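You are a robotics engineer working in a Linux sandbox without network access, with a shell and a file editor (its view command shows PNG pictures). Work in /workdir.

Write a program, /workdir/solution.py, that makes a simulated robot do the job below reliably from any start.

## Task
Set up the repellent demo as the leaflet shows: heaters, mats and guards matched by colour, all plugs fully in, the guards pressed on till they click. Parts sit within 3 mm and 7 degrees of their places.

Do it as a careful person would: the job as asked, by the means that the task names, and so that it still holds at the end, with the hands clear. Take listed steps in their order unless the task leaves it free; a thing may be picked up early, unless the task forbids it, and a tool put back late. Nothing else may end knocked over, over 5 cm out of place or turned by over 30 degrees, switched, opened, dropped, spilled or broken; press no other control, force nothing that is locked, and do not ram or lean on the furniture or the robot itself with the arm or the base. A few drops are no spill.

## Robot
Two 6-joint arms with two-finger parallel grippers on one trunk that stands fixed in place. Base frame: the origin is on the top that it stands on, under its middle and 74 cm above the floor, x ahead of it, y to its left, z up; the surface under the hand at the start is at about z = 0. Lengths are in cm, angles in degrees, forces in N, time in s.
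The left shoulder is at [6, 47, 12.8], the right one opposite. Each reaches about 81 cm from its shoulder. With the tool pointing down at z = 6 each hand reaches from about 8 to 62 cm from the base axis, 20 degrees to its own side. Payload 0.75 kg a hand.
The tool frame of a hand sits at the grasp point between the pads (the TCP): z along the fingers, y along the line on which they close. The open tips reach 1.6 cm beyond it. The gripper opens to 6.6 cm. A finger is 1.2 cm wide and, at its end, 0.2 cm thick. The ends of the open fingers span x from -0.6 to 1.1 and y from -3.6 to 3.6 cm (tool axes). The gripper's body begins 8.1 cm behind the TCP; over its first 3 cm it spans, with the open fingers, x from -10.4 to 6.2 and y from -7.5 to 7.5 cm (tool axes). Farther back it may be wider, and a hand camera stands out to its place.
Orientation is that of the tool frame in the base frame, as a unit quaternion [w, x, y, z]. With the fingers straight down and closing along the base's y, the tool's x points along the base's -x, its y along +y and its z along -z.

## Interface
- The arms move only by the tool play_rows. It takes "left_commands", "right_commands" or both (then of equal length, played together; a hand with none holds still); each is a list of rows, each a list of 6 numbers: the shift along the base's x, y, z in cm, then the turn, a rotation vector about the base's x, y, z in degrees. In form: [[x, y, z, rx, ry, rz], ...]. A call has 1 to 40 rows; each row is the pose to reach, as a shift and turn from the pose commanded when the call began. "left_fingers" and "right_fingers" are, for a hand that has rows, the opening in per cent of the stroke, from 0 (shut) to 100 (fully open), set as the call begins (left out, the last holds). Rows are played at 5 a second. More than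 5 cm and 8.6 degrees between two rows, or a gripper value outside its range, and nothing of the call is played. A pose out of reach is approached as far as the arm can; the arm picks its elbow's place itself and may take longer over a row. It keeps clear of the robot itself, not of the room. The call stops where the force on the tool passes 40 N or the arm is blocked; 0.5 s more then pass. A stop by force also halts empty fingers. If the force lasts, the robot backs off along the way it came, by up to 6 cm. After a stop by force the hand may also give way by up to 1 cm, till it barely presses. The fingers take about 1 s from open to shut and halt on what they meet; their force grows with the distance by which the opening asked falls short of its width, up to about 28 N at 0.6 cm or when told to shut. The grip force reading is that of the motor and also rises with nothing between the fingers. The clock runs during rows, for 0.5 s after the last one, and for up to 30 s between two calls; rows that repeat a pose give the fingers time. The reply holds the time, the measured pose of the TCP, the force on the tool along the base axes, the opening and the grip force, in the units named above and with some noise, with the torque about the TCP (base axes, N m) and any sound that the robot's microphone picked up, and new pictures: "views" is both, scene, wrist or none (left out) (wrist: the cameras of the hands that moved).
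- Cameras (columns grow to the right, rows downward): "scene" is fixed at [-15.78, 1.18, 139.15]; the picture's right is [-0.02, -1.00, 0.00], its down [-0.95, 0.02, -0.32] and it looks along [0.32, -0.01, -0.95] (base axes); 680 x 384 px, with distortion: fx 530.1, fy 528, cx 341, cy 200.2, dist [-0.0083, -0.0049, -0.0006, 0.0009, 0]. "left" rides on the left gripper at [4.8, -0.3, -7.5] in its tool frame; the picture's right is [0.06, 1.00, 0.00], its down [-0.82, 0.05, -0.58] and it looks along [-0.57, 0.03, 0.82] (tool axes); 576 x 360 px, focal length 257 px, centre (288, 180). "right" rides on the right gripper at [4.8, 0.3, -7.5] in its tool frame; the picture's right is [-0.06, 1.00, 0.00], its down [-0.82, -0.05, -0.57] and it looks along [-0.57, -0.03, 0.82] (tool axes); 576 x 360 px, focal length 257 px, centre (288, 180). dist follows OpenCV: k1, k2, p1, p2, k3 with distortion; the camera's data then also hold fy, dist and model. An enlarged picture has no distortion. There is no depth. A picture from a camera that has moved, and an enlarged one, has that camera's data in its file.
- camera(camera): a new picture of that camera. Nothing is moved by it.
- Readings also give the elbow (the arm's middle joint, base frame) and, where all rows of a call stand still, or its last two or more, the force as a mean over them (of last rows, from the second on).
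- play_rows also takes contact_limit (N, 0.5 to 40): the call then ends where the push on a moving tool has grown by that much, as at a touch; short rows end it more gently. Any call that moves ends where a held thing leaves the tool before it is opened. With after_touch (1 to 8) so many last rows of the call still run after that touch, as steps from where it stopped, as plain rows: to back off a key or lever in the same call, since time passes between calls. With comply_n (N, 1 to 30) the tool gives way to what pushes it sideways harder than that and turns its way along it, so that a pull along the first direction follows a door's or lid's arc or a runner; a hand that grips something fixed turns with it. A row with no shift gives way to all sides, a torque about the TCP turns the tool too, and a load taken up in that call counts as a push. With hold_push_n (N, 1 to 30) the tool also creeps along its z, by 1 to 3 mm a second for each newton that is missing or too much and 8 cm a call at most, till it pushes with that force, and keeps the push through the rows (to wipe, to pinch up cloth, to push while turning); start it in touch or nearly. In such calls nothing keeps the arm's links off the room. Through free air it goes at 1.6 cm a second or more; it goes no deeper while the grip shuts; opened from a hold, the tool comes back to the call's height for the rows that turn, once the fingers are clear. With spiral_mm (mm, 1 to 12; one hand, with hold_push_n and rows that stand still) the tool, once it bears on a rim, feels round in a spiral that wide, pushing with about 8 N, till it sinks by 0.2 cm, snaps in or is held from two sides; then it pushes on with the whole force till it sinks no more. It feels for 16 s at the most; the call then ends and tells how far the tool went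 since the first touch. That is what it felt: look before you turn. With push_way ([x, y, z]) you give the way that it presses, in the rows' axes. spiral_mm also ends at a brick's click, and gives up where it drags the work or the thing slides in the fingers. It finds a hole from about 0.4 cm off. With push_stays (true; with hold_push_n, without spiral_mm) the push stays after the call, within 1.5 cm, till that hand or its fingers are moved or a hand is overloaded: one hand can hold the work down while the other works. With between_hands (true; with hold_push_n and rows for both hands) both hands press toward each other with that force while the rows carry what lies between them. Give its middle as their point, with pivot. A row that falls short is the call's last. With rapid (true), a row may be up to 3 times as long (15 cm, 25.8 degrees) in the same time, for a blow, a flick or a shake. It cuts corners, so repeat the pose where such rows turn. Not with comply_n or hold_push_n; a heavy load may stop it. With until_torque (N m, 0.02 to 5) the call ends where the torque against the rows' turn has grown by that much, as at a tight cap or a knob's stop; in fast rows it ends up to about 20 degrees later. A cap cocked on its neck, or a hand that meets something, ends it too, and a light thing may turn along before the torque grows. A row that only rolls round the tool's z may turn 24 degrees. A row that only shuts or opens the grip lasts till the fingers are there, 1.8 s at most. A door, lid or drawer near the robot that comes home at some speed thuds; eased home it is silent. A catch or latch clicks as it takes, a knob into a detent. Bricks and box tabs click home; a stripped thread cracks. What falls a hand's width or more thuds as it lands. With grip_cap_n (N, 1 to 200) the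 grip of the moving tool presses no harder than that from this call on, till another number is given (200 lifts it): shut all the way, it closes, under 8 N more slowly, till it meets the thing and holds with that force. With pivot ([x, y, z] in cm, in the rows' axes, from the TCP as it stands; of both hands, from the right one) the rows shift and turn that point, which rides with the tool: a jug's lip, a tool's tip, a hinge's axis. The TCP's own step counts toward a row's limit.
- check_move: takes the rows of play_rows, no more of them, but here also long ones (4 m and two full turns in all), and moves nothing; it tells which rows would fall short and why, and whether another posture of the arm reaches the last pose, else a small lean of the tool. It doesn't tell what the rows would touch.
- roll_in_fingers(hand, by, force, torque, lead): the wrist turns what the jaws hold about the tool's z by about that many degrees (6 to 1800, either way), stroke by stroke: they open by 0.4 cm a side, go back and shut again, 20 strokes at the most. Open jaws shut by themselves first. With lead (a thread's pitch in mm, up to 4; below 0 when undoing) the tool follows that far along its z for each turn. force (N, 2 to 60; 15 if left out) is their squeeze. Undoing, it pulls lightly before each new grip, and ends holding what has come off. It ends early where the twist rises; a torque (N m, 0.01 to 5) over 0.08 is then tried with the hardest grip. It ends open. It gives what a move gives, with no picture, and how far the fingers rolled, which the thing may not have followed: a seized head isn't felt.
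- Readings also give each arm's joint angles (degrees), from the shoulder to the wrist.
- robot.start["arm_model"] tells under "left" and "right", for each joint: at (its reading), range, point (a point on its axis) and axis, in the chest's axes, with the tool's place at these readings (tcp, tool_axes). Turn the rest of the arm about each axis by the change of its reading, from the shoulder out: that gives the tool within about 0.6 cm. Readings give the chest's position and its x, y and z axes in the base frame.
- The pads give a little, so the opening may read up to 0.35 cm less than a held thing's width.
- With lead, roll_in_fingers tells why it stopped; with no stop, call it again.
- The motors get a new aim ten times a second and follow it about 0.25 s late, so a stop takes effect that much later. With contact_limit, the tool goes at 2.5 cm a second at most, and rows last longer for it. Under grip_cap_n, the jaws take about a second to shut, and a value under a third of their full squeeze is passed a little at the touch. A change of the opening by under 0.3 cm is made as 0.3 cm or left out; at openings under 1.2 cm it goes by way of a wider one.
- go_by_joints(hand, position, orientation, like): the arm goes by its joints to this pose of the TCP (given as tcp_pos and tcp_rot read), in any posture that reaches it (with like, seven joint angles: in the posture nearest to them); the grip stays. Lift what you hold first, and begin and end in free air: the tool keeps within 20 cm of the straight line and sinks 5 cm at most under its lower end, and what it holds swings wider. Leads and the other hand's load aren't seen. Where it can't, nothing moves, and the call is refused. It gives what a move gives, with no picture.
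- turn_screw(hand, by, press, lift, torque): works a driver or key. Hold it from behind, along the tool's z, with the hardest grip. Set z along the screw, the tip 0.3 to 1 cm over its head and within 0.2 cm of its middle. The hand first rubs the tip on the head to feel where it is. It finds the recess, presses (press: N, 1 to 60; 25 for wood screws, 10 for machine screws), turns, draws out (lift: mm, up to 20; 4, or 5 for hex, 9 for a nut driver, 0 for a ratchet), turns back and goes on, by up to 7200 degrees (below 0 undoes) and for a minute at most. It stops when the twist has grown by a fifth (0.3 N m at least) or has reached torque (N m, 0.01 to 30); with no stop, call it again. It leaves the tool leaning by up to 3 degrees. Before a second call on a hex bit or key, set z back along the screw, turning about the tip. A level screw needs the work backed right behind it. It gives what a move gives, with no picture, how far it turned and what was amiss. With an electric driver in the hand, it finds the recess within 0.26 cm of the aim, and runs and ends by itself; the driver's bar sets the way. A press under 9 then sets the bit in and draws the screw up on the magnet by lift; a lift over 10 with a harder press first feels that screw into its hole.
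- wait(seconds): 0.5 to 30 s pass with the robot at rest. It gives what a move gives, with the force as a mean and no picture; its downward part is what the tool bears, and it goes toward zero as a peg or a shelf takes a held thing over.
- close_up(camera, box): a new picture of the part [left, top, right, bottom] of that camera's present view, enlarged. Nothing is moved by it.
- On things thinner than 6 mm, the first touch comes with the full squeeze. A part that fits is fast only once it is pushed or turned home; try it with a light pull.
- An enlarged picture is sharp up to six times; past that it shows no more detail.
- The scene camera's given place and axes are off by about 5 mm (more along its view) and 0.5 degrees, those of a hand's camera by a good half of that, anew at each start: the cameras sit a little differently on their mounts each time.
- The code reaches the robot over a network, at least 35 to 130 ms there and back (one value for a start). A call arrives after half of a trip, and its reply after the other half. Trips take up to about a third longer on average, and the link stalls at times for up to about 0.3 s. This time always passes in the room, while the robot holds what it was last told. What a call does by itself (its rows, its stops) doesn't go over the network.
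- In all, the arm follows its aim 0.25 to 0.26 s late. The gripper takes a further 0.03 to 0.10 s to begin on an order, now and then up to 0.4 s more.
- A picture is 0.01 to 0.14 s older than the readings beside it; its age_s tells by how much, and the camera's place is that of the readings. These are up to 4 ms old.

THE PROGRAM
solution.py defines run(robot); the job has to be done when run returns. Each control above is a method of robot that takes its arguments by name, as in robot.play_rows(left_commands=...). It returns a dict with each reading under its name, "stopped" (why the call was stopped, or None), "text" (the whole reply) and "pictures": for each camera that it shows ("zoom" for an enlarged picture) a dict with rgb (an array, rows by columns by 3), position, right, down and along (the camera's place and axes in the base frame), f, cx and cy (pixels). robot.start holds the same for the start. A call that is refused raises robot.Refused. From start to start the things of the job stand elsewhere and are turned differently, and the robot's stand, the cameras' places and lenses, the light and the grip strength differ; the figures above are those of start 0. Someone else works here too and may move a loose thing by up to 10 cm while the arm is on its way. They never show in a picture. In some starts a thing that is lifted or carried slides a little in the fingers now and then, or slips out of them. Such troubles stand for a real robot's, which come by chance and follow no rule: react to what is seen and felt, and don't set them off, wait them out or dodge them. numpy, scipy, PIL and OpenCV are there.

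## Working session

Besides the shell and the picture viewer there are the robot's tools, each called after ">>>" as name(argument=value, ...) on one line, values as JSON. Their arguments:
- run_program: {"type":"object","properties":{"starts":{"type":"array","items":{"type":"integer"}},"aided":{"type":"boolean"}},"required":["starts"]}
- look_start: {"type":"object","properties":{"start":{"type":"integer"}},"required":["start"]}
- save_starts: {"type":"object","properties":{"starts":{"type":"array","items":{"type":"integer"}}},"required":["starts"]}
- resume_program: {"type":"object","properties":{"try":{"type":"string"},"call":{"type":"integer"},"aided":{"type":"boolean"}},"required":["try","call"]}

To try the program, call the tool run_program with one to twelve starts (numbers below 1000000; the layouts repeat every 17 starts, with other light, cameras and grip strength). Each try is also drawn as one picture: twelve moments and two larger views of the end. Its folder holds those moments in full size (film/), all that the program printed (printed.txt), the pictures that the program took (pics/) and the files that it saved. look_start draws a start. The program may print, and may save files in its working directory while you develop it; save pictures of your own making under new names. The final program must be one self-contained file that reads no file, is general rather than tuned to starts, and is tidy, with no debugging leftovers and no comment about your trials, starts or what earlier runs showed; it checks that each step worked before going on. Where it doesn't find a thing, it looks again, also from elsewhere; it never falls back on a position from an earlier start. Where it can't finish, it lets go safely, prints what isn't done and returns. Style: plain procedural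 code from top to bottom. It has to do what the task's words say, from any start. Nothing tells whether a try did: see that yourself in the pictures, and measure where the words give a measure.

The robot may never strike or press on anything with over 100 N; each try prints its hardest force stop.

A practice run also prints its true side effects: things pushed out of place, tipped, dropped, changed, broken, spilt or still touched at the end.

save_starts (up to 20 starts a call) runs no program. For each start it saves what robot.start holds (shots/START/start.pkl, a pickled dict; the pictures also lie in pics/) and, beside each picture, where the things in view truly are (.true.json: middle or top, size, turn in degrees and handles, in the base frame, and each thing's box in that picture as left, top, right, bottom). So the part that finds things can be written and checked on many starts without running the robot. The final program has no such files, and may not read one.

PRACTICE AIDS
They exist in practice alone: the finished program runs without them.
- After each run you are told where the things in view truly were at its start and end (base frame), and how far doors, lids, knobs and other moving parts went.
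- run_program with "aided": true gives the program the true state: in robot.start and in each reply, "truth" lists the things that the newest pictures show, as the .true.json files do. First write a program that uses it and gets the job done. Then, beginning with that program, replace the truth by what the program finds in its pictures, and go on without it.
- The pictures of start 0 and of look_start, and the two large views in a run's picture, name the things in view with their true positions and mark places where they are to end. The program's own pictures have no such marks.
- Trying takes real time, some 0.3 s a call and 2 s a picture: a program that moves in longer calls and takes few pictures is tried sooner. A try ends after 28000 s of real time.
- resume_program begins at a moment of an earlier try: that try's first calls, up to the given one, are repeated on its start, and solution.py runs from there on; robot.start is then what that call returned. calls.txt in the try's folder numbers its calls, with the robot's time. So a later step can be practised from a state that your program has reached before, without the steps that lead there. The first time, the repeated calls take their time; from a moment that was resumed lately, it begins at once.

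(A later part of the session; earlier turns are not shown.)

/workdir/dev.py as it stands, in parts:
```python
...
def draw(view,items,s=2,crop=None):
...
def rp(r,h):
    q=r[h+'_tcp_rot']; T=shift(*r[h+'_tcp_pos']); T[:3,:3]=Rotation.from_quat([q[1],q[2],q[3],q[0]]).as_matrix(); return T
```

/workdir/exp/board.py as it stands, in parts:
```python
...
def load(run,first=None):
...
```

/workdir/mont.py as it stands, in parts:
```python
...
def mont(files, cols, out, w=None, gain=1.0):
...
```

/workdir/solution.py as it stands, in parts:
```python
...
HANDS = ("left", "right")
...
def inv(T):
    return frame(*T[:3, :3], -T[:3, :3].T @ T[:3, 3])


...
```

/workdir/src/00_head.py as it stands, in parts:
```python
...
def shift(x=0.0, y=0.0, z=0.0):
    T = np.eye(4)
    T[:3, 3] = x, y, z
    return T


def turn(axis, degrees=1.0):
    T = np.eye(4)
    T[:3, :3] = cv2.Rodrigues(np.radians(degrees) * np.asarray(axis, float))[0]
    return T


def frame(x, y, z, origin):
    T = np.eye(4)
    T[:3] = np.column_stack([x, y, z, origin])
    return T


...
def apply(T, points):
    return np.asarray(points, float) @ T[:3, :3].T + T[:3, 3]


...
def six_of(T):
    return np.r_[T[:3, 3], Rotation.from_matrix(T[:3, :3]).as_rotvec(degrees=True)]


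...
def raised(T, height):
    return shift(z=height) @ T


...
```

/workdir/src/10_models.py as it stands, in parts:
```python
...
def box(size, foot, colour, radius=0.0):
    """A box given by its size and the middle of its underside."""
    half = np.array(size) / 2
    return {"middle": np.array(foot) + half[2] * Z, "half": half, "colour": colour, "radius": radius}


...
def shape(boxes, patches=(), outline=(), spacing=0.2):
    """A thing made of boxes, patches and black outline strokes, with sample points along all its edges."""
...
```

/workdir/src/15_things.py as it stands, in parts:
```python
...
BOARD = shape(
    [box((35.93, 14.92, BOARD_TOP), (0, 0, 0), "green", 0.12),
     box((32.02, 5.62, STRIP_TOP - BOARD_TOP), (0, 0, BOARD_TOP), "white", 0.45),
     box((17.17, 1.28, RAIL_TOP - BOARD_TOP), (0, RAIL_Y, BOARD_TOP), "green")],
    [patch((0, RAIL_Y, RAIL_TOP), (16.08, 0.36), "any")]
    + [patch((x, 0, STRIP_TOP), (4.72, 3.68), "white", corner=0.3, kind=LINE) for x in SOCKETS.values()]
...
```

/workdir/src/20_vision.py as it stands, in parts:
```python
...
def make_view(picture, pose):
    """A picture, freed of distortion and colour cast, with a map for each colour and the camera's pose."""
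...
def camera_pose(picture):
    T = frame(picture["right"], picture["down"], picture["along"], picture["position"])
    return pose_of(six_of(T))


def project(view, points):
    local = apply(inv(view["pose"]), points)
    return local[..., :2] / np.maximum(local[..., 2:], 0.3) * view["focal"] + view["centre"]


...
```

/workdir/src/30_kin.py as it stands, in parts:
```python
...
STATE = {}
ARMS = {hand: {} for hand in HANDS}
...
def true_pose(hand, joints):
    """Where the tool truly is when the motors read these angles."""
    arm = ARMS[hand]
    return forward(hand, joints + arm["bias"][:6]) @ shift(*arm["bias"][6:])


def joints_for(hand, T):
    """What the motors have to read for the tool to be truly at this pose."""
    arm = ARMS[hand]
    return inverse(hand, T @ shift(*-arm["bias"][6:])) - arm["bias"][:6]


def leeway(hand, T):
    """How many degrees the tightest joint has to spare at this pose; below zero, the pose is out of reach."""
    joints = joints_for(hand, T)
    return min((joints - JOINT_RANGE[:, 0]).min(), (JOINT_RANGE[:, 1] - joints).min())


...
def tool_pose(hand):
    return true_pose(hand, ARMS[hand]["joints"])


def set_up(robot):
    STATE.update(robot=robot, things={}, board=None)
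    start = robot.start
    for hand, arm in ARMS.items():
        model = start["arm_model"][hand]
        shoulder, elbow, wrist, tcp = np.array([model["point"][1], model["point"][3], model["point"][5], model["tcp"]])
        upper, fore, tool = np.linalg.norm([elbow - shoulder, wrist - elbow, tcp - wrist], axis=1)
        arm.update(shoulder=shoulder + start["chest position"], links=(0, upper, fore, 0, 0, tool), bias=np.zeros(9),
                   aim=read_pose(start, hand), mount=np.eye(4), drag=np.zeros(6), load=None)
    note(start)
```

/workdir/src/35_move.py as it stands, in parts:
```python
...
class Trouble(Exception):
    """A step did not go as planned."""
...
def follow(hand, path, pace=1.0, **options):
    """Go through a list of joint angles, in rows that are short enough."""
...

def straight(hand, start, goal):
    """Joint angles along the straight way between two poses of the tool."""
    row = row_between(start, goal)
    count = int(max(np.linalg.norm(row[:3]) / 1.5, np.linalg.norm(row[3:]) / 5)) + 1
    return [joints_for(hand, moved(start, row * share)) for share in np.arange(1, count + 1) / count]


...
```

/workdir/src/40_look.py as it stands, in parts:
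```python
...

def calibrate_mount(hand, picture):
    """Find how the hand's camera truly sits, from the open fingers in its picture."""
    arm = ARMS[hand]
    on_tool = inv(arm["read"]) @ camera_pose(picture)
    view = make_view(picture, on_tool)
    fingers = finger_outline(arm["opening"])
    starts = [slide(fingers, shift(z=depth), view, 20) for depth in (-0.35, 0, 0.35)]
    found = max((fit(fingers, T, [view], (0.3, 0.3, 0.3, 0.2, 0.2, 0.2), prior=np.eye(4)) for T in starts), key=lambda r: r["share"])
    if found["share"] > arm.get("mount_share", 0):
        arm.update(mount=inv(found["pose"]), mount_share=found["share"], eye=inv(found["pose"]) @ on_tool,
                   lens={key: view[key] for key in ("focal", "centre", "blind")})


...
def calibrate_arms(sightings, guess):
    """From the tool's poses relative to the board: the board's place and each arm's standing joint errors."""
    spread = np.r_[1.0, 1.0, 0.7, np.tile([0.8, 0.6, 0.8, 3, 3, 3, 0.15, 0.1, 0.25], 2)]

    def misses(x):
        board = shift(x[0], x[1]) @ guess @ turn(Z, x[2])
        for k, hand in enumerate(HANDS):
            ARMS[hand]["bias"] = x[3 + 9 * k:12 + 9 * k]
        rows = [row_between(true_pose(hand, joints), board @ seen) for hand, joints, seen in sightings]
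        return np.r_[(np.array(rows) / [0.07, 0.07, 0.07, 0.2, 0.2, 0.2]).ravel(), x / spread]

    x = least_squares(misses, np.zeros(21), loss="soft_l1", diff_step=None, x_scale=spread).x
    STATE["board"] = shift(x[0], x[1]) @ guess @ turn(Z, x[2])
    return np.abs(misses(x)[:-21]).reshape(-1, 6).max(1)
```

View /workdir/start0/pics/000_scene.png

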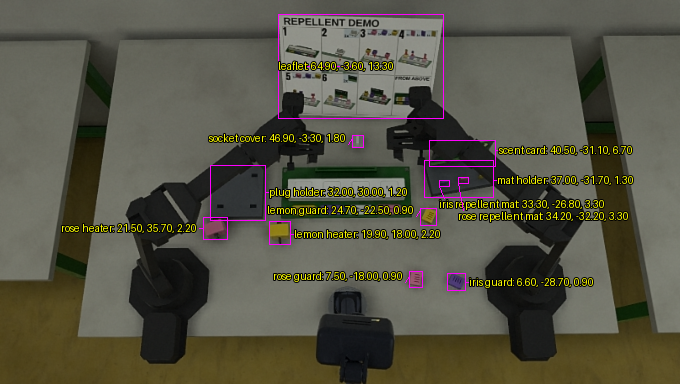

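```bash
cd /workdir && cat shots/0/pics/000_scene.true.json | head -c 4000; echo; cat geo.py exp/e3.py exp/e2.py exp/board.py; ls runs/003_start0/pics | grep png | tr '\n' ' '; python3 mont.py 3 576 runs/003_start0/pics/0{19,25,31,37,42,49,55,61,67,73,80,85}_zoom.png
```

```text
{"time_s": 0.0, "things": [{"name": "lemon repellent mat", "centre": [35.2, -37.6, 3.3], "size": [2.2, 0.3, 3.5], "yaw": -80.0, "tilt": 0, "foot_top_z": [1.5, 5.0]}, {"name": "iris repellent mat", "centre": [33.3, -26.8, 3.3], "size": [2.2, 0.3, 3.5], "yaw": -80.0, "tilt": 0, "foot_top_z": [1.5, 5.0], "box": [439, 180, 449, 186]}, {"name": "rose repellent mat", "centre": [34.2, -32.2, 3.3], "size": [2.2, 0.3, 3.5], "yaw": -80.0, "tilt": 0, "foot_top_z": [1.5, 5.0], "box": [458, 177, 468, 183]}, {"name": "scent card", "centre": [40.5, -31.1, 6.7], "size": [16.0, 0.3, 12.5], "yaw": -80.0, "tilt": 0, "foot_top_z": [0.4, 12.9], "box": [429, 140, 495, 166]}, {"name": "lemon heater", "centre": [19.9, 18.0, 2.2], "size": [4.4, 5.2, 5.8], "yaw": -177.0, "tilt": 90, "foot_top_z": [0.0, 4.4], "box": [269, 221, 290, 244]}, {"name": "lemon guard", "centre": [24.7, -22.5, 0.9], "size": [3.6, 1.8, 2.9], "yaw": -27.0, "tilt": 90, "foot_top_z": [0.0, 1.8], "box": [420, 208, 436, 225]}, {"name": "iris heater", "centre": [48.1, 21.8, 2.2], "size": [4.4, 5.2, 5.8], "yaw": -177.0, "tilt": 90, "foot_top_z": [0.0, 4.4]}, {"name": "iris guard", "centre": [6.6, -28.7, 0.9], "size": [3.6, 1.8, 2.9], "yaw": 64.0, "tilt": 90, "foot_top_z": [0.0, 1.8], "box": [447, 273, 465, 290]}, {"name": "rose heater", "centre": [21.5, 35.7, 2.2], "size": [4.4, 5.2, 5.8], "yaw": 20.0, "tilt": 90, "foot_top_z": [0.0, 4.4], "box": [203, 217, 227, 239]}, {"name": "rose guard", "centre": [7.5, -18.0, 0.9], "size": [3.6, 1.8, 2.9], "yaw": -10.0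, "tilt": 90, "foot_top_z": [0.0, 1.8], "box": [409, 271, 422, 287]}, {"name": "socket cover", "centre": [46.9, -3.3, 1.8], "size": [3.6, 3.2, 3.5], "yaw": -2.0, "tilt": 0, "foot_top_z": [0.0, 3.5], "box": [352, 135, 363, 147]}, {"name": "plug holder", "centre": [32.0, 30.0, 1.2], "size": [14.0, 15.0, 2.4], "yaw": -90.0, "tilt": 0, "foot_top_z": [0.0, 2.4], "box": [210, 165, 265, 220]}, {"name": "mat holder", "centre": [37.0, -31.7, 1.3], "size": [18.0, 10.0, 2.6], "yaw": -80.0, "tilt": 0, "foot_top_z": [0.0, 2.6], "box": [424, 160, 493, 197]}, {"name": "leaflet", "centre": [64.9, -3.6, 13.3], "size": [42.0, 19.3, 26.5], "yaw": -92.0, "tilt": 0, "foot_top_z": [0.0, 26.5], "box": [278, 14, 443, 118]}]}
import json, cv2, numpy as np
def loadpic(path):
    c=json.load(open(path+'.json')); c={k:(np.array(v,float) if isinstance(v,list) else v) for k,v in c.items()}
    c['rgb']=cv2.imread(path+'.png')[...,::-1].copy(); return c
def ortho(c,z,x0,x1,y0,y1,s):
    X,Y=np.meshgrid(np.arange(x1,x0,-1/s),np.arange(y1,y0,-1/s),indexing='ij')
    d=np.stack([X,Y,np.full_like(X,z)],-1)-c['position']; zz=d@c['along']
    u=c['cx']+c['f']*(d@c['right'])/zz-.5; v=c['cy']+c['f']*(d@c['down'])/zz-.5
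    return cv2.remap(c['rgb'][...,::-1],u.astype('f4'),v.astype('f4'),cv2.INTER_CUBIC)
def run(robot):
    S['robot']=robot; S['r']=robot.start
    rng=np.random.default_rng(1)
    try:
        for h,sg in (('left',1),('right',-1)):
            o='right' if h=='left' else 'left'
            go(o,[22,-sg*45,28],DOWN)
            for i in range(24):
                yaw=[0,0,-90*sg,-45*sg,45*sg,-90*sg,0,-135*sg][i%8]+rng.uniform(-15,15)
                tilt=[0,35,35,0,0,0,-25,20][i%8]+rng.uniform(-10,10)
                R=rz(yaw)@ry(tilt*(1 if i%8 in(1,) else -1))@DOWN
                if i%8==2: R=rz(90*sg+rng.uniform(-10,10))@ry(35)@DOWN
                if i%8==1 and i>8: R=rz(180)@ry(45)@DOWN if False else R
                tgt=[33,sg*rng.uniform(0,12),4]
                p=np.array(tgt)+[rng.uniform(-5,2),rng.uniform(-3,3),0]-R[:,2]*rng.uniform(7,18)
                p[2]=max(p[2],11)
                go(h,pose(h)[0]*[1,1,0]+[0,0,20],pose(h)[1]); go(h,[p[0],p[1],20],R)
                go(h,p,R); call('wait',seconds=.5); call('camera',camera=h)
            go(h,[22,sg*45,28],DOWN)
    finally:
        dump()
def run(robot):
    S['robot']=robot; S['r']=robot.start
    np.set_printoptions(precision=2,suppress=True,linewidth=200)
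    try:
        go('left',[25,40,25],DOWN); go('right',[25,-40,25],DOWN)
        for b in ([272,160,386,224],[330,160,444,224],[200,195,314,259]):
            call('close_up',camera='scene',box=b)
        # gripper pictures: left sideways, right camera looks
        go('left',[30,8,22],DOWN)
        R=rz(90)@ry(-55)@DOWN
        go('right',[30,-30,25],R)
        look('right',[31,8,28],30,R); call('camera',camera='right')
        go('left',[30,8,22],rz(-90)@DOWN); call('camera',camera='right')
        go('left',[30,8,22],rz(-90)@DOWN,left_fingers=0); call('wait',seconds=1); call('camera',camera='right')
        call('camera',camera='left'); call('close_up',camera='left',box=[144,60,432,240])
        go('left',[30,8,22],DOWN,left_fingers=50); call('camera',camera='right');call('camera',camera='left'); call('close_up',camera='left',box=[144,60,432,240])
        go('left',[30,8,22],DOWN,left_fingers=100); call('wait',seconds=1); call('close_up',camera='left',box=[144,60,432,240])
        go('right',[25,-40,25],DOWN)
        # small moves
        go('left',[33,10,12],DOWN)
        for ax in range(3):
            for st in [.1]*8+[-.1]*12+[.3,.3,-.3,-.3,-.3,.3]:
                p0,R0=pose('left'); d=[0]*6; d[ax]=st
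                r=call('play_rows',left_commands=[d]); p,R1=pose('left')
                print(ax,st,p-p0,Rot.from_matrix(R1@R0.T).as_rotvec(degrees=True),r['left_ft_force'])
        for i in range(3):
            r=call('wait',seconds=1); print(pose('left')[0])
    finally:
        dump()
from dev import *
par=dict(bw=36,bd=15,bh=.8,sw=32,sd=5.6,sh=3.2,sy=0,sr=.3,pitch=7.8,oy=0,ow=4.76,od=3.76,slw=.24,sld=.76,sep=1.27,lw=6.63,ld=2.7,ly=-5.3,rw=17.2,rd=1.25,rh=1.8,ry=6.2,cw=16.1,cd=.38)
def build(p):
    top=p['bh']+p['sh']; y0=0
    B=[box((p['bw'],p['bd'],p['bh']),(0,p['oy'],0),'green',.12),box((p['sw'],p['sd'],p['sh']),(0,p['sy'],p['bh']),'white',p['sr']),box((p['rw'],p['rd'],p['rh']),(0,p['ry'],p['bh']),'green')]
    Pt=[patch((0,p['ry'],p['bh']+p['rh']),(p['cw'],p['cd']),'any')]
    for k,c in enumerate(('lemon','iris','white','rose')):
        x=(k-1.5)*p['pitch']
        Pt+=[patch((x,0,top),(p['ow'],p['od']),'white',corner=.3,kind=LINE),patch((x,p['ly'],p['bh']),(p['lw'],p['ld']),c,corner=.3)]
        Pt+=[patch((x+s*p['sep']/2,0,top),(p['slw'],p['sld']),'black') for s in(-1,1)]
    return shape(B,Pt,spacing=.4)
def load(run,first=None):
    L=pickle.load(open(run+'/log.pkl','rb')); out=[]; last=None; D={}
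    for name,kw,r in L:
        if 'left_tcp_pos' in r: last=r
        if name=='camera':
            h=kw['camera']; p=r['pictures'][h]; tool=rp(last,h); cam=camera_pose(p); v=make_view(p,cam)
            if h not in D:
                m=finger_outline(6.6); T=slide(m,tool,v,16); D[h]=inv(tool)@fit(m,T,[v],[.5,.5,.5,.3,.3,.3],prior=tool)['pose']
            mask_fingers(v,tool@D[h],6.6); out.append(dict(h=h,v=v,tool=tool,D=D[h],q=np.array(last[h+'_joint angles']),r=last))
    return out
if __name__=='__main__':
    O=load('runs/005_start0'); m=build(par); T0=shift(33,-1.3,0)@turn(Z,-90); obs=[]; t=time.time()
    for o in O:
        T=slide(m,T0,o['v'],40); r=fit(m,T,[o['v']],[3,3,3,5,5,5],(24,12,6,3)); obs.append([r['pose'],o['v']])
    print(time.time()-t)
    mont([draw(v,[(m,T)]) for T,v in obs[:6]],2,'tmp/a.png',900)
    par=bundle(build,par,[k for k in par if k not in('pitch','bh')],obs,6)
    pickle.dump(par,open('tmp/boardpar.pkl','wb'))
000_left.png 000_right.png 000_scene.png 003_left.png 004_zoom.png 008_left.png 009_zoom.png 012_left.png 013_zoom.png 018_left.png 019_zoom.png 024_left.png 025_zoom.png 030_left.png 031_zoom.png 036_left.png 037_zoom.png 041_left.png 042_zoom.png 048_right.png 049_zoom.png 054_right.png 055_zoom.png 060_right.png 061_zoom.png 066_right.png 067_zoom.png 072_right.png 073_zoom.png 079_right.png 080_zoom.png 084_right.png 085_zoom.png 
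```

View /workdir/tmp/a.png

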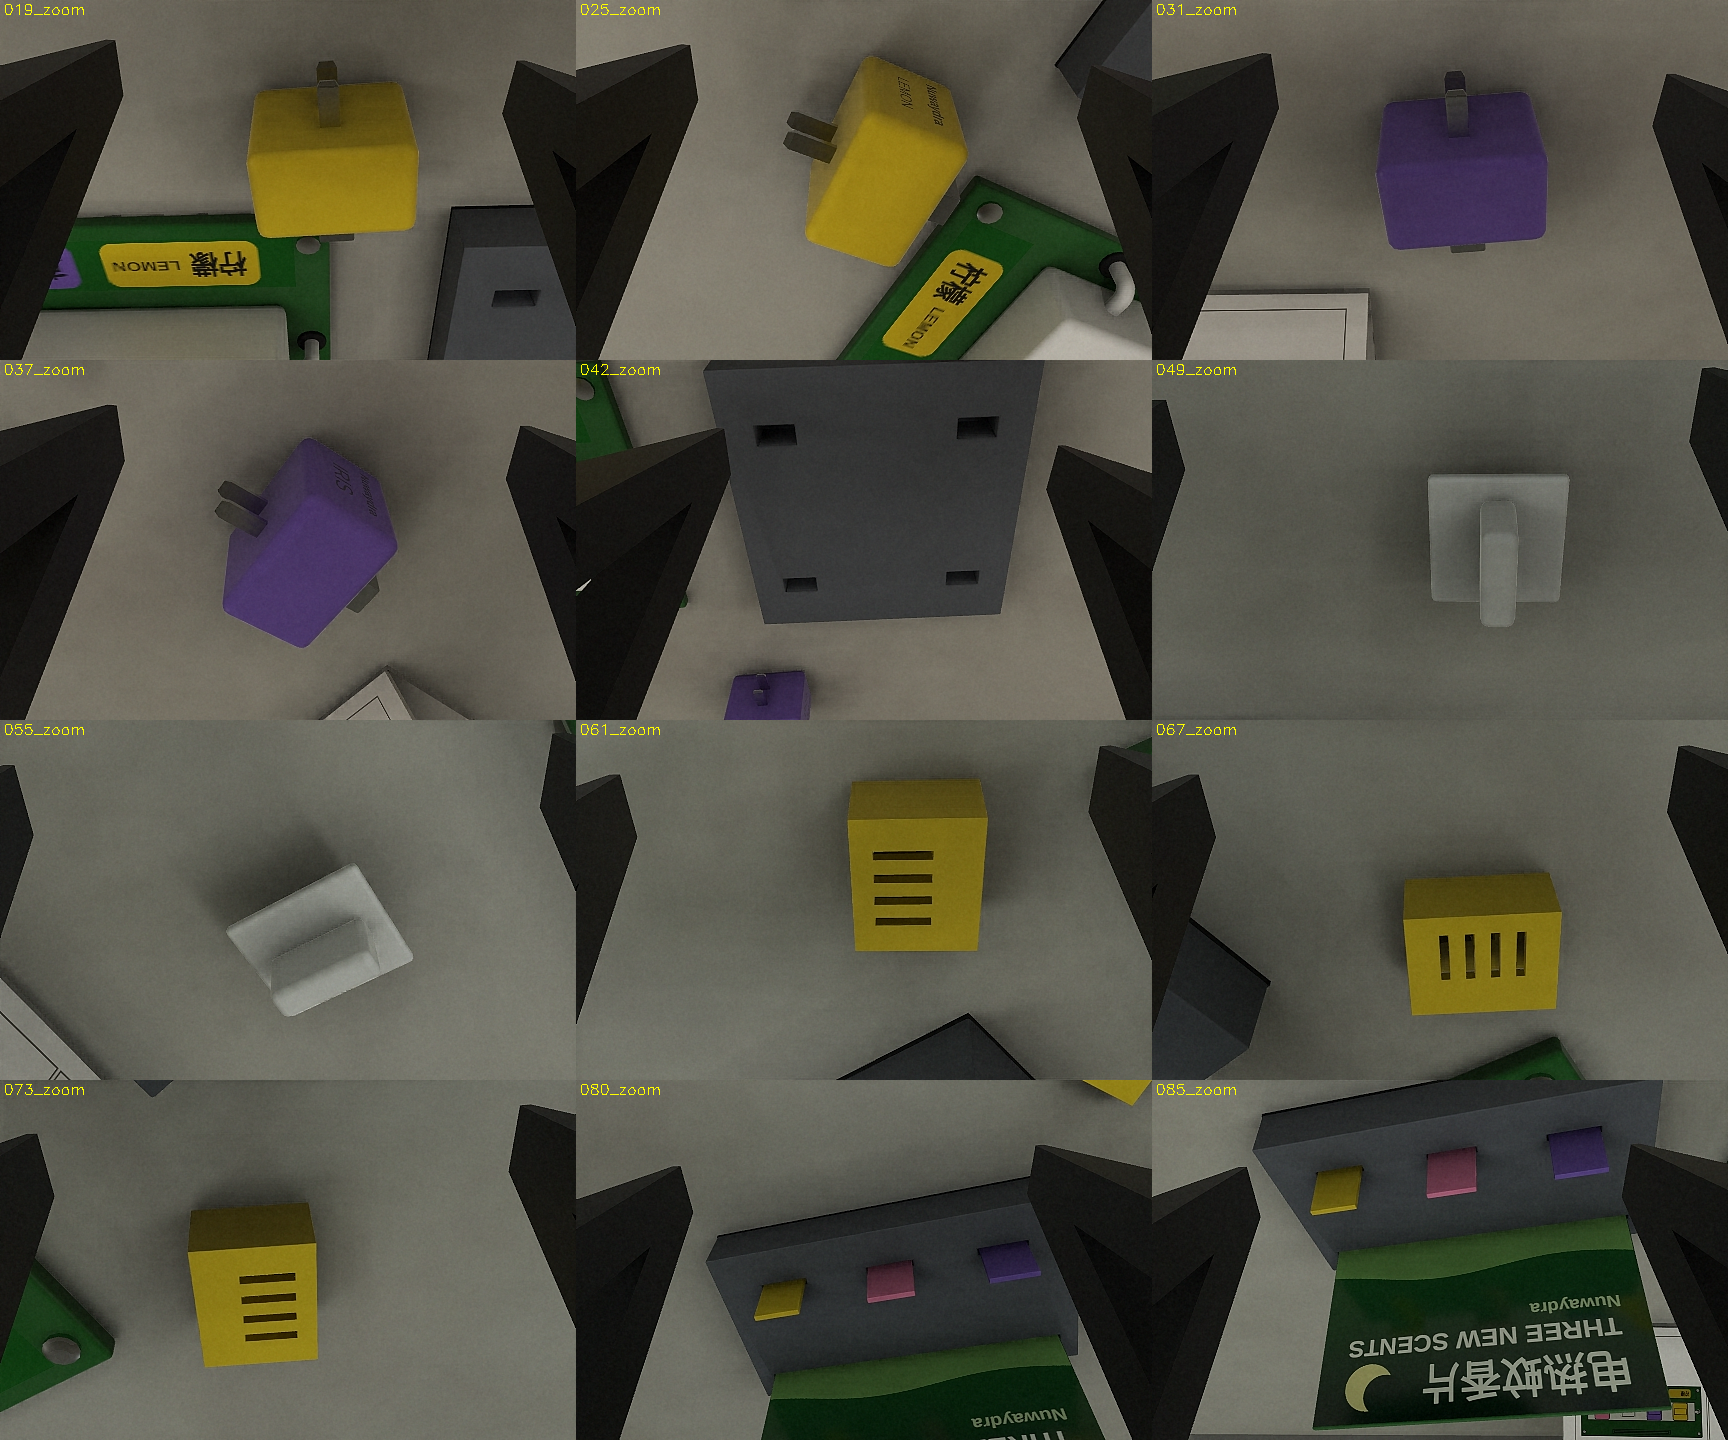

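```bash
cd /workdir && ls runs/004_start0/pics | grep png | tr '\n' ' '; ls runs/002_start0/pics | grep png | tr '\n' ' '; ls runs/002_start0 pics; python3 - <<'E'
import pickle
s=pickle.load(open('shots/0/start.pkl','rb'))
print(s['arm_model']['left'])
E
```

```text
000_left.png 000_right.png 000_scene.png 004_zoom.png 005_zoom.png 006_zoom.png 012_right.png 015_right.png 018_right.png 019_left.png 020_zoom.png 023_right.png 024_left.png 025_zoom.png 028_zoom.png 000_left.png 000_right.png 000_scene.png 001_zoom.png 002_zoom.png 003_zoom.png 004_left.png 004_right.png 004_scene.png 005_zoom.png 006_zoom.png 007_zoom.png pics:

runs/002_start0:
calls.txt
film
film.png
leaf.png
leaf1.png
leaf2.png
leaf3.png
leaf4.png
pics
printed.txt
solution.py
strip.png
{'at': [51.56, 15.3, 0.0, 70.11, -0.03, 95.3, 51.48], 'range': [[-175.0, 175.0], [-104.0, 70.0], [0.0, 0.0], [2.0, 178.0], [-175.0, 175.0], [-105.0, 126.0], [-175.0, 175.0]], 'point': [[6.0, 47.0, -4.8], [6.0, 47.0, 0.0], [6.0, 47.0, 0.0], [14.49, 36.3, 27.37], [26.89, 20.68, 28.97], [33.08, 12.87, 29.77], [33.01, 12.98, 19.3]], 'axis': [[0.0, 0.0, -1.0], [0.7833, 0.6216, 0.0], [0.0, 0.0, 0.0], [0.7833, 0.6216, 0.0], [-0.6196, 0.7808, -0.08], [0.7833, 0.6217, 0.0006], [0.0073, -0.0101, 0.9999]], 'slides': [False, False, False, False, False, False, False], 'tcp': [32.94, 13.08, 9.8], 'tool_axes': [[-1.0, 0.0007, 0.0065], [0.0007, 0.9999, 0.0101], [-0.0065, 0.0101, -0.9999]]}
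```

```bash
cd /workdir && cat > src/33_room.py <<'E'

# ---------------------------------------------------------------- keeping clear

def strand(a, b, count):
    """Balls (x, y, z, radius) in a row."""
    return np.linspace(a, b, count)


FINGER = np.vstack([strand((x, 0.12, 1.48, 0.13), (wide * 0.5, 0.7, -1.2, 0.55), 7) for x, wide in ((-0.05, -1.6), (0.68, 2.0))]
                   + [strand((x * 0.55, 0.85, -1.9, 0.7), (x, 1.25, -4.9, 1.15), 4) for x in (-1.5, 1.9)]
                   + [strand((-1.5, 1.2, -6.6, 1.2), (1.6, 1.2, -6.6, 1.2), 3)])
PALM = np.vstack([strand((x, -6.4, -9.4, 1.4), (x, 6.4, -9.4, 1.4), 9) for x in (-1.4, 1.4)]
                 + [strand((0, y, -11.5, 3.2), (0, y, -20, 3.2), 4) for y in (-1, 1)]
                 + [strand((x, -1.2, z, 1.5), (x, 1.2, z, 1.5), 3) for x, z in ((4.9, -8.6), (4.2, -10.5), (-4.5, -12.5), (-7.3, -12), (-9.4, -11))])


def hand_balls(opening):
    """Balls that fill the gripper, in the tool's frame."""
    finger = FINGER + [0, opening / 2, 0, 0]
    return np.vstack([finger, finger * [1, -1, 1, 1], PALM])
E
cat > tmp/t.py <<'E'
from dev import *
L=pickle.load(open('runs/004_start0/log.pkl','rb')); last=None; ims=[]
for n,kw,r in L:
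    if 'left_tcp_pos' in r: last=r
    if n=='camera' and kw['camera']=='right':
        p=r['pictures']['right']; v=make_view(p,camera_pose(p)); T=rp(last,'left')
        im=draw(v,[],2); B=hand_balls(last['left_gripper_width']); P=apply(T,B[:,:3]); px=project(v,P); d=apply(inv(v['pose']),P)[:,2]
        im=np.clip(im*1.6,0,255).astype('u1'); im2=im.copy()
        for q,r_,dd in zip(px,B[:,3],d): cv2.circle(im2,tuple((q*2).astype(int)),int(2*r_*257/dd),(0,255,0),1)
        ims+=[im[:560,300:900],im2[:560,300:900]]
mont(ims[:6],4,'tmp/a.png',480)
E
./py tmp/t.py; python3 - <<'E'
import cv2
for f in ('leaf','film'): print(cv2.imread('/workdir/runs/002_start0/%s.png'%f).shape)
E
```

```text
(385, 680, 3)
(1000, 1280, 3)
```

View /workdir/tmp/a.png

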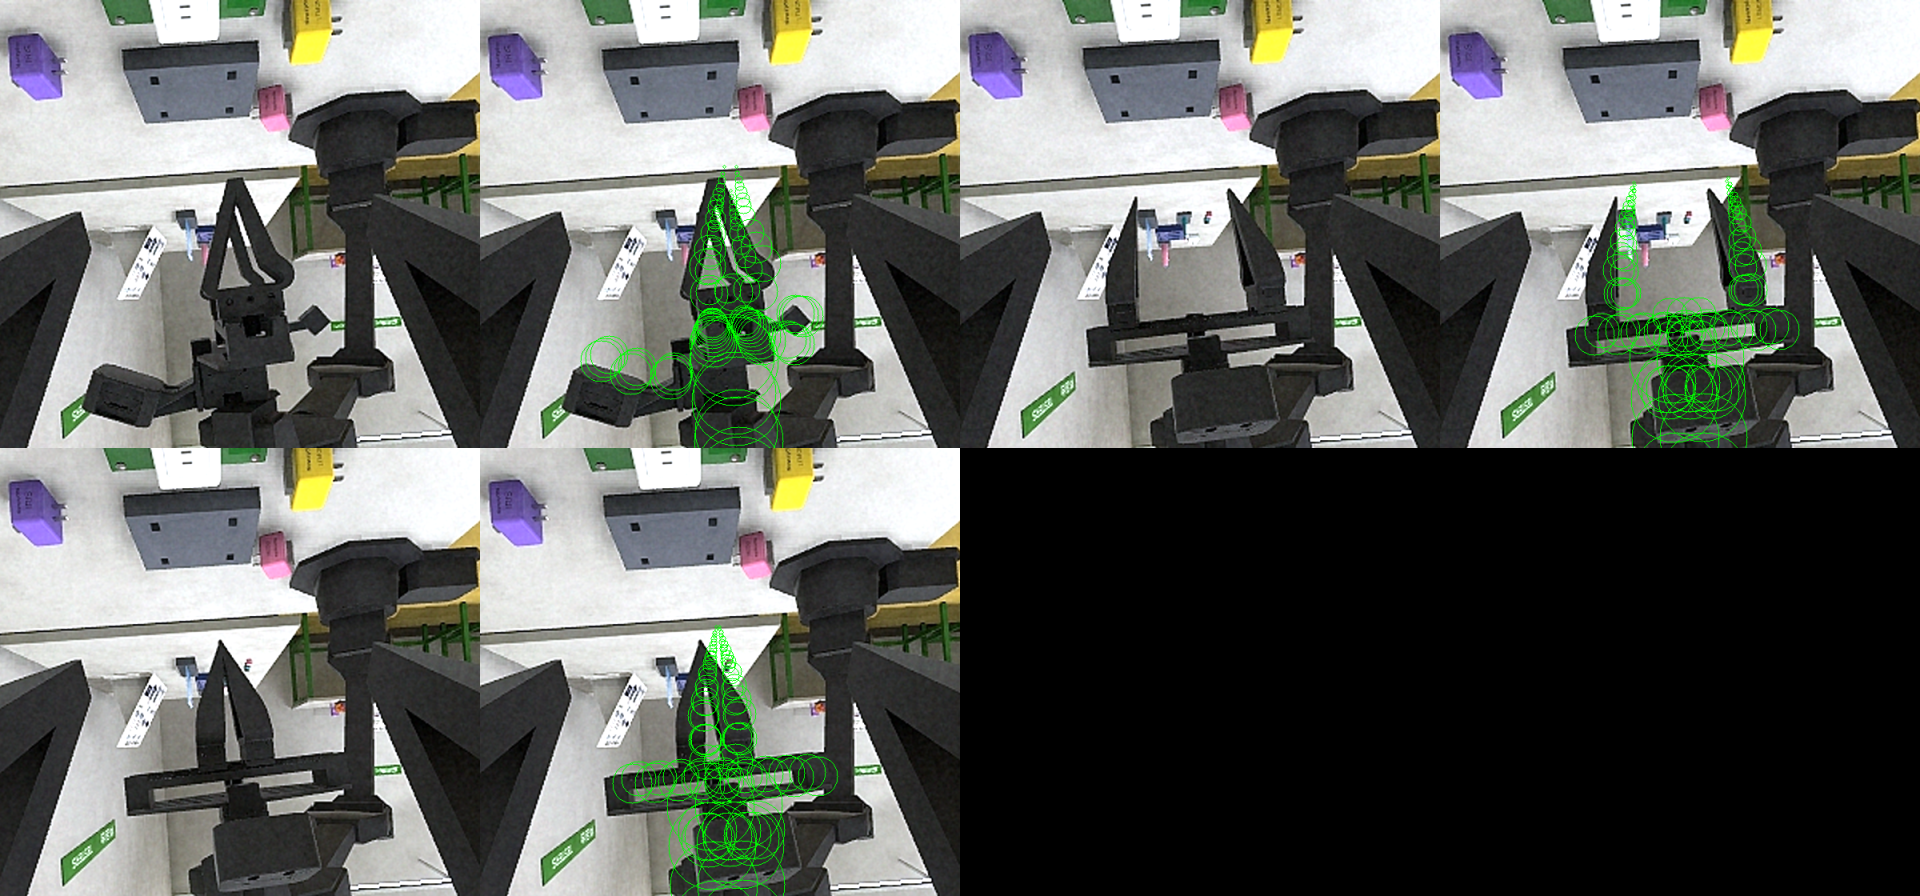

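View /workdir/runs/004_start0/film.png

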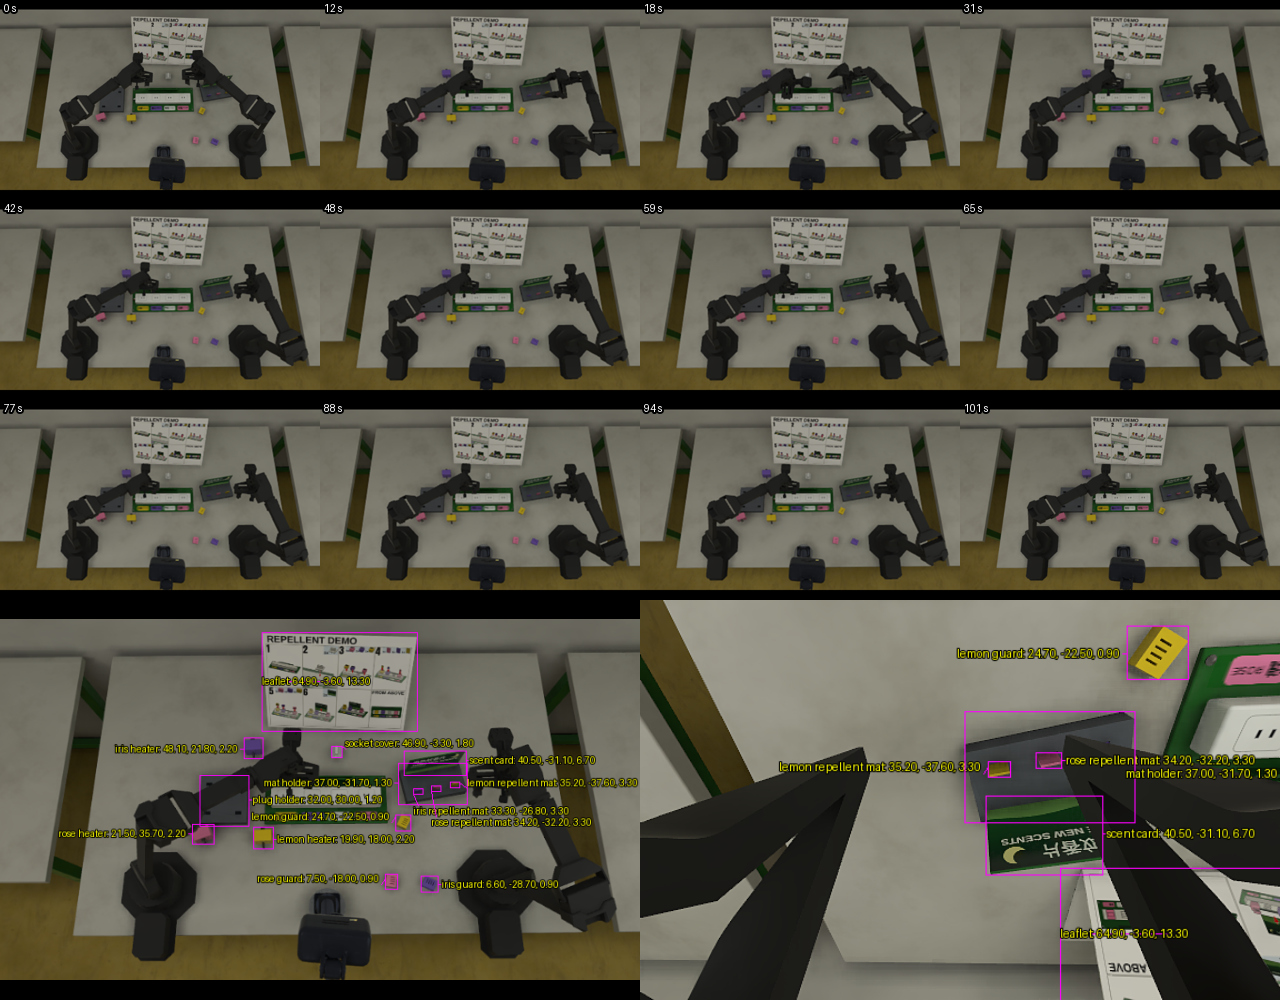

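```bash
cd /workdir && cat > src/33_room.py <<'E'

# ---------------------------------------------------------------- keeping clear

FINGER = np.vstack(
    [np.linspace((x, 0.12, 1.48, 0.13), (wide, 0.7, -1.2, 0.55), 7) for x, wide in ((-0.05, -0.8), (0.68, 1.0))]
    + [np.linspace((x * 0.55, 0.85, -1.9, 0.7), (x, 1.25, -4.9, 1.15), 4) for x in (-1.5, 1.9)]
    + [np.linspace((-1.5, 1.2, -6.6, 1.2), (1.6, 1.2, -6.6, 1.2), 3)])
PALM = np.vstack(
    [np.linspace((x, -6.4, -9.4, 1.4), (x, 6.4, -9.4, 1.4), 9) for x in (-1.4, 1.4)]
    + [np.linspace((0, y, -11.5, 3.2), (0, y, -20, 3.2), 4) for y in (-1, 1)]
    + [np.linspace((x, -1.2, z, 1.5), (x, 1.2, z, 1.5), 2)
       for x, z in ((4.9, -8.6), (4.2, -10.5), (-4.5, -13), (-7.3, -12.2), (-9.4, -11), (-10, -12.7), (-7.8, -13.6))])


def hand_balls(opening):
    """Balls (x, y, z, radius) that fill the gripper, in the tool's frame."""
    finger = FINGER + [0, opening / 2, 0, 0]
    return np.vstack([finger, finger * [1, -1, 1, 1], PALM])


def placed(T, balls):
    return np.column_stack([apply(T, balls[:, :3]), balls[:, 3]])


def thing_balls(name):
    """Balls along the edges of a thing, in its own frame."""
    model = MODELS[name]
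    edges = np.column_stack([model["point"], model["radius"]])[model["owner"] >= 0]
    return edges[::1 + len(edges) // 70]


def arm_balls(hand, joints):
    """Balls along the upper arm and the forearm."""
    shoulder, links = ARMS[hand]["shoulder"], ARMS[hand]["links"]
    waist, lean, bend = np.radians(joints[:3])
    out = np.array([np.cos(waist), np.sin(waist), 0])
    elbow = shoulder + links[1] * (np.sin(lean) * out + np.cos(lean) * Z)
    wrist = elbow + links[2] * (np.sin(lean + bend) * out + np.cos(lean + bend) * Z)
    return np.vstack([np.linspace([*shoulder, 5.5], [*elbow, 5.5], 6), np.linspace([*elbow, 4.5], [*wrist, 4], 7)[1:]])


def surroundings(hand, skip=()):
    """All that the hand has to keep clear of, as rounded boxes."""
    models = [(ROOM, np.eye(4))] + [(MODELS[name], T) for name, T in STATE["things"].items() if name not in skip]
    boxes = [(shift(*-b["middle"]) @ inv(T), b["half"] - b["radius"], b["radius"]) for model, T in models for b in model["boxes"]]
    other = HANDS[hand == "left"]
    for x, y, z, radius in np.vstack([arm_balls(other, ARMS[other]["joints"])[2:], placed(tool_pose(other), np.array([[-1, 0, -9, 11]]))]):
        boxes.append((shift(-x, -y, -z), np.zeros(3), radius + 2))
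    into, half, radius = (np.array(column) for column in zip(*boxes))
    return {"turn": into[:, :3, :3].reshape(-1, 3).T, "shift": into[:, :3, 3].ravel(), "half": half.ravel(), "radius": radius}


def clearances(balls, room):
    """How far each ball is from the table and from the nearest box."""
    beyond = np.maximum(np.abs(balls[:, :3] @ room["turn"] + room["shift"]) - room["half"], 0) ** 2
    nearest = (np.sqrt(beyond[:, 0::3] + beyond[:, 1::3] + beyond[:, 2::3]) - room["radius"]).min(1)
    return np.minimum(nearest, balls[:, 2]) - balls[:, 3]


def arm_clearance(hand, joints, balls, room):
    """The least room that is left round the forearm and the given balls of the tool."""
    links = arm_balls(hand, joints)
    tool = placed(true_pose(hand, joints), balls)
    own = np.linalg.norm(tool[:, None, :3] - links[:5, :3], axis=2) - tool[:, 3:] - links[:5, 3]
    return min(clearances(np.vstack([tool, links[6:]]), room).min(), own.min())


def moving_balls(hand):
    """The gripper as it is now, with what it holds."""
    arm = ARMS[hand]
    balls = hand_balls(arm["opening"])
    return np.vstack([balls, placed(arm["grip"], thing_balls(arm["load"]))]) if arm["load"] else balls


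def lifted(hand, joints, height):
    """Joint angles with the tool so much higher, drawn in where it would be out of reach."""
    T = raised(true_pose(hand, joints), height)
    if leeway(hand, T) > 0:
        return joints_for(hand, T)
    return joints - [0, 1.1 * height, 0, 0, 0, 0]


def route(hand, goal, margin=3.0):
    """Joint angles to pass through on a free way to the goal, or None."""
    start, end = ARMS[hand]["joints"], joints_for(hand, goal)
    room, balls = surroundings(hand), moving_balls(hand)
    ends = [(true_pose(hand, q), arm_clearance(hand, q, balls, room)) for q in (start, end)]

    def free(a, b):
        for q in np.linspace(a, b, 2 + int(np.abs((b - a) * [1, 1, 1, 0.4, 0.5, 0.3]).max() / 1.5))[1:]:
            T = true_pose(hand, q)
            need = min([margin] + [left - 0.15 + 0.2 * np.linalg.norm(T[:3, 3] - end_pose[:3, 3]) for end_pose, left in ends])
            if arm_clearance(hand, q, balls, room) < need:
                return False
        return True

    ups = {h: lifted(hand, start, h) if h else start for h in (0, 4, 9, 15, 22)}
    downs = {h: lifted(hand, end, h) if h else end for h in ups}
    ups = {h: q for h, q in ups.items() if free(start, q)}
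    downs = {h: q for h, q in downs.items() if free(q, end)}
    pairs = sorted(itertools.product(ups, downs), key=sum)
    for up, down in pairs:
        if free(ups[up], downs[down]):
            return [ups[up], downs[down], end]
    for (up, down), lean, bend in itertools.product(pairs[::-3], (-10, -35, 15), (75, 105)):
        between = np.r_[(start[0] + end[0]) / 2, lean, bend, (start[3:] + end[3:]) / 2]
        if free(ups[up], between) and free(between, downs[down]):
            return [ups[up], between, downs[down], end]
    return None
E
python3 - <<'E'
import re
s=open('/workdir/src/35_move.py').read()
s=s.replace('''def straight(hand, start, goal):''','''def travel(hand, goal, pace=1.0, **options):
    """Take the tool to a pose, round whatever is in the way."""
    way = route(hand, goal) or route(hand, goal, 1.5)
    if way is None:
        raise Trouble(f"the {hand} arm has no free way")
    return follow(hand, way, pace, **options)


def park(hand):
    side = 1 if hand == "left" else -1
    travel(hand, true_pose(hand, np.array([35 * side, -25, 105, 0, 90, 0])))


def straight(hand, start, goal):''')
open('/workdir/src/35_move.py','w').write(s)
s=open('/workdir/src/30_kin.py').read()
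s=s.replace("things={}, board=None","things={}")
open('/workdir/src/30_kin.py','w').write(s)
s=open('/workdir/src/40_look.py').read()
s=s.replace('STATE["board"] =','STATE["things"]["board"] =')
s=s.replace('''def calibrate_mount(''','''def viewpoints(hand, target, distance, leans=(0, 25, 45), headings=range(0, 360, 30)):
    """Reachable and free poses of the tool from which its camera looks at a point, the nearest first."""
    room, balls, found = surroundings(hand), moving_balls(hand), []
    for lean, yaw in itertools.product(leans, headings):
        camera = shift(*target) @ turn(Z, yaw + 90) @ turn(X, 180 - lean) @ shift(z=-distance)
        T = camera @ inv(ARMS[hand]["eye"])
        if leeway(hand, T) > 3 and arm_clearance(hand, joints_for(hand, T), balls, room) > 2.5:
            found.append(T)
    return sorted(found, key=lambda T: np.linalg.norm(joints_for(hand, T) - ARMS[hand]["joints"]))


def calibrate_mount(''')
open('/workdir/src/40_look.py','w').write(s)
E
cat >> src/15_things.py <<'E'

ROOM = shape([box((11, 11, 60), (-1, 0, 0), "black", 2)]
             + [box(size, (6, y, 0), "black", radius) for y in (-47, 47) for size, radius in (((20.5, 20.5, 2.5), 1.2), ((14, 14, 17), 5))],
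             spacing=5)
MODELS = {"board": BOARD}
E
cat > tmp/t.py <<'E'
from dev import *
class R: start=pickle.load(open('shots/0/start.pkl','rb'))
set_up(R)
for h in HANDS:
    calibrate_mount(h,R.start['pictures'][h]); a=ARMS[h]; print(six_of(a['mount']),a['mount_share'],a['joints'])
    side=1 if h=='left' else -1
    g=true_pose(h,np.array([35*side,-25,105,0,90,0])); print(g); t=time.time(); print(route(h,g),time.time()-t)
    for lean in (0,25,45,-25):
        V=viewpoints(h,[32,0,4],28,[lean]); print(lean,len(V))
        for T in V[:2]: print(T[:3,3],T[:3,2],joints_for(h,T))
E
./py tmp/t.py
```

```text
[-0.07 -0.29 -0.12 -0.1  -0.02  0.18] 0.9994026017587238 [-51.57  26.55  58.87   0.09  95.24 -51.56]
[[-0.81 -0.57  0.14 22.45]
 [-0.56  0.82  0.1  58.53]
 [-0.17  0.   -0.98 26.07]
 [ 0.    0.    0.    1.  ]]
[array([-51.57,  26.55,  58.87,   0.09,  95.24, -51.56]), array([ 35., -25., 105.,   0.,  90.,  -0.]), array([ 35., -25., 105.,   0.,  90.,  -0.])] 0.051271915435791016
0 0
25 0
45 4
[20.14  7.09 17.14] [ 0.15 -0.09 -0.99] [-73.67  19.41  79.87   7.07  73.58 -42.04]
[25.28 12.07 17.14] [ 0.09 -0.15 -0.99] [-61.16  13.26  87.8    0.13  69.02   2.01]
-25 3
[35.63  6.71 21.48] [-0.43 -0.75 -0.5 ] [-33.47  33.08  70.39 -61.35  80.3  -76.72]
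[31.79  7.62 21.48] [ 0.   -0.87 -0.5 ] [-40.59  11.59 100.58 -69.27  44.66 -84.64]
[-0.26 -0.14  0.39 -0.01 -0.02  0.06] 0.9929570214675041 [ 50.43  21.39  58.69   0.14 100.48  50.34]
[[ -0.81   0.57   0.14  22.44]
 [  0.56   0.82  -0.1  -58.51]
 [ -0.17   0.    -0.98  26.07]
 [  0.     0.     0.     1.  ]]
[array([ 50.43,  21.39,  58.69,   0.14, 100.48,  50.34]), array([-35., -25., 105.,  -0.,  90.,   0.]), array([-35., -25., 105.,  -0.,  90.,   0.])] 0.05165386199951172
0 0
25 0
45 3
[ 24.83 -12.13  17.65] [ 0.09  0.15 -0.99] [61.77 12.63 87.59 -0.32 69.94 -1.63]
[ 31.85 -14.09  17.65] [-0.    0.17 -0.99] [ 48.74  18.22  80.46   6.74  73.99 -46.19]
-25 3
[36.13 -6.86 21.91] [-0.43  0.75 -0.5 ] [32.93 33.6  68.78 61.18 81.38 77.14]
[32.15 -8.01 21.91] [ 0.    0.87 -0.5 ] [ 39.63  11.37 100.02  68.61  45.84  84.86]
```

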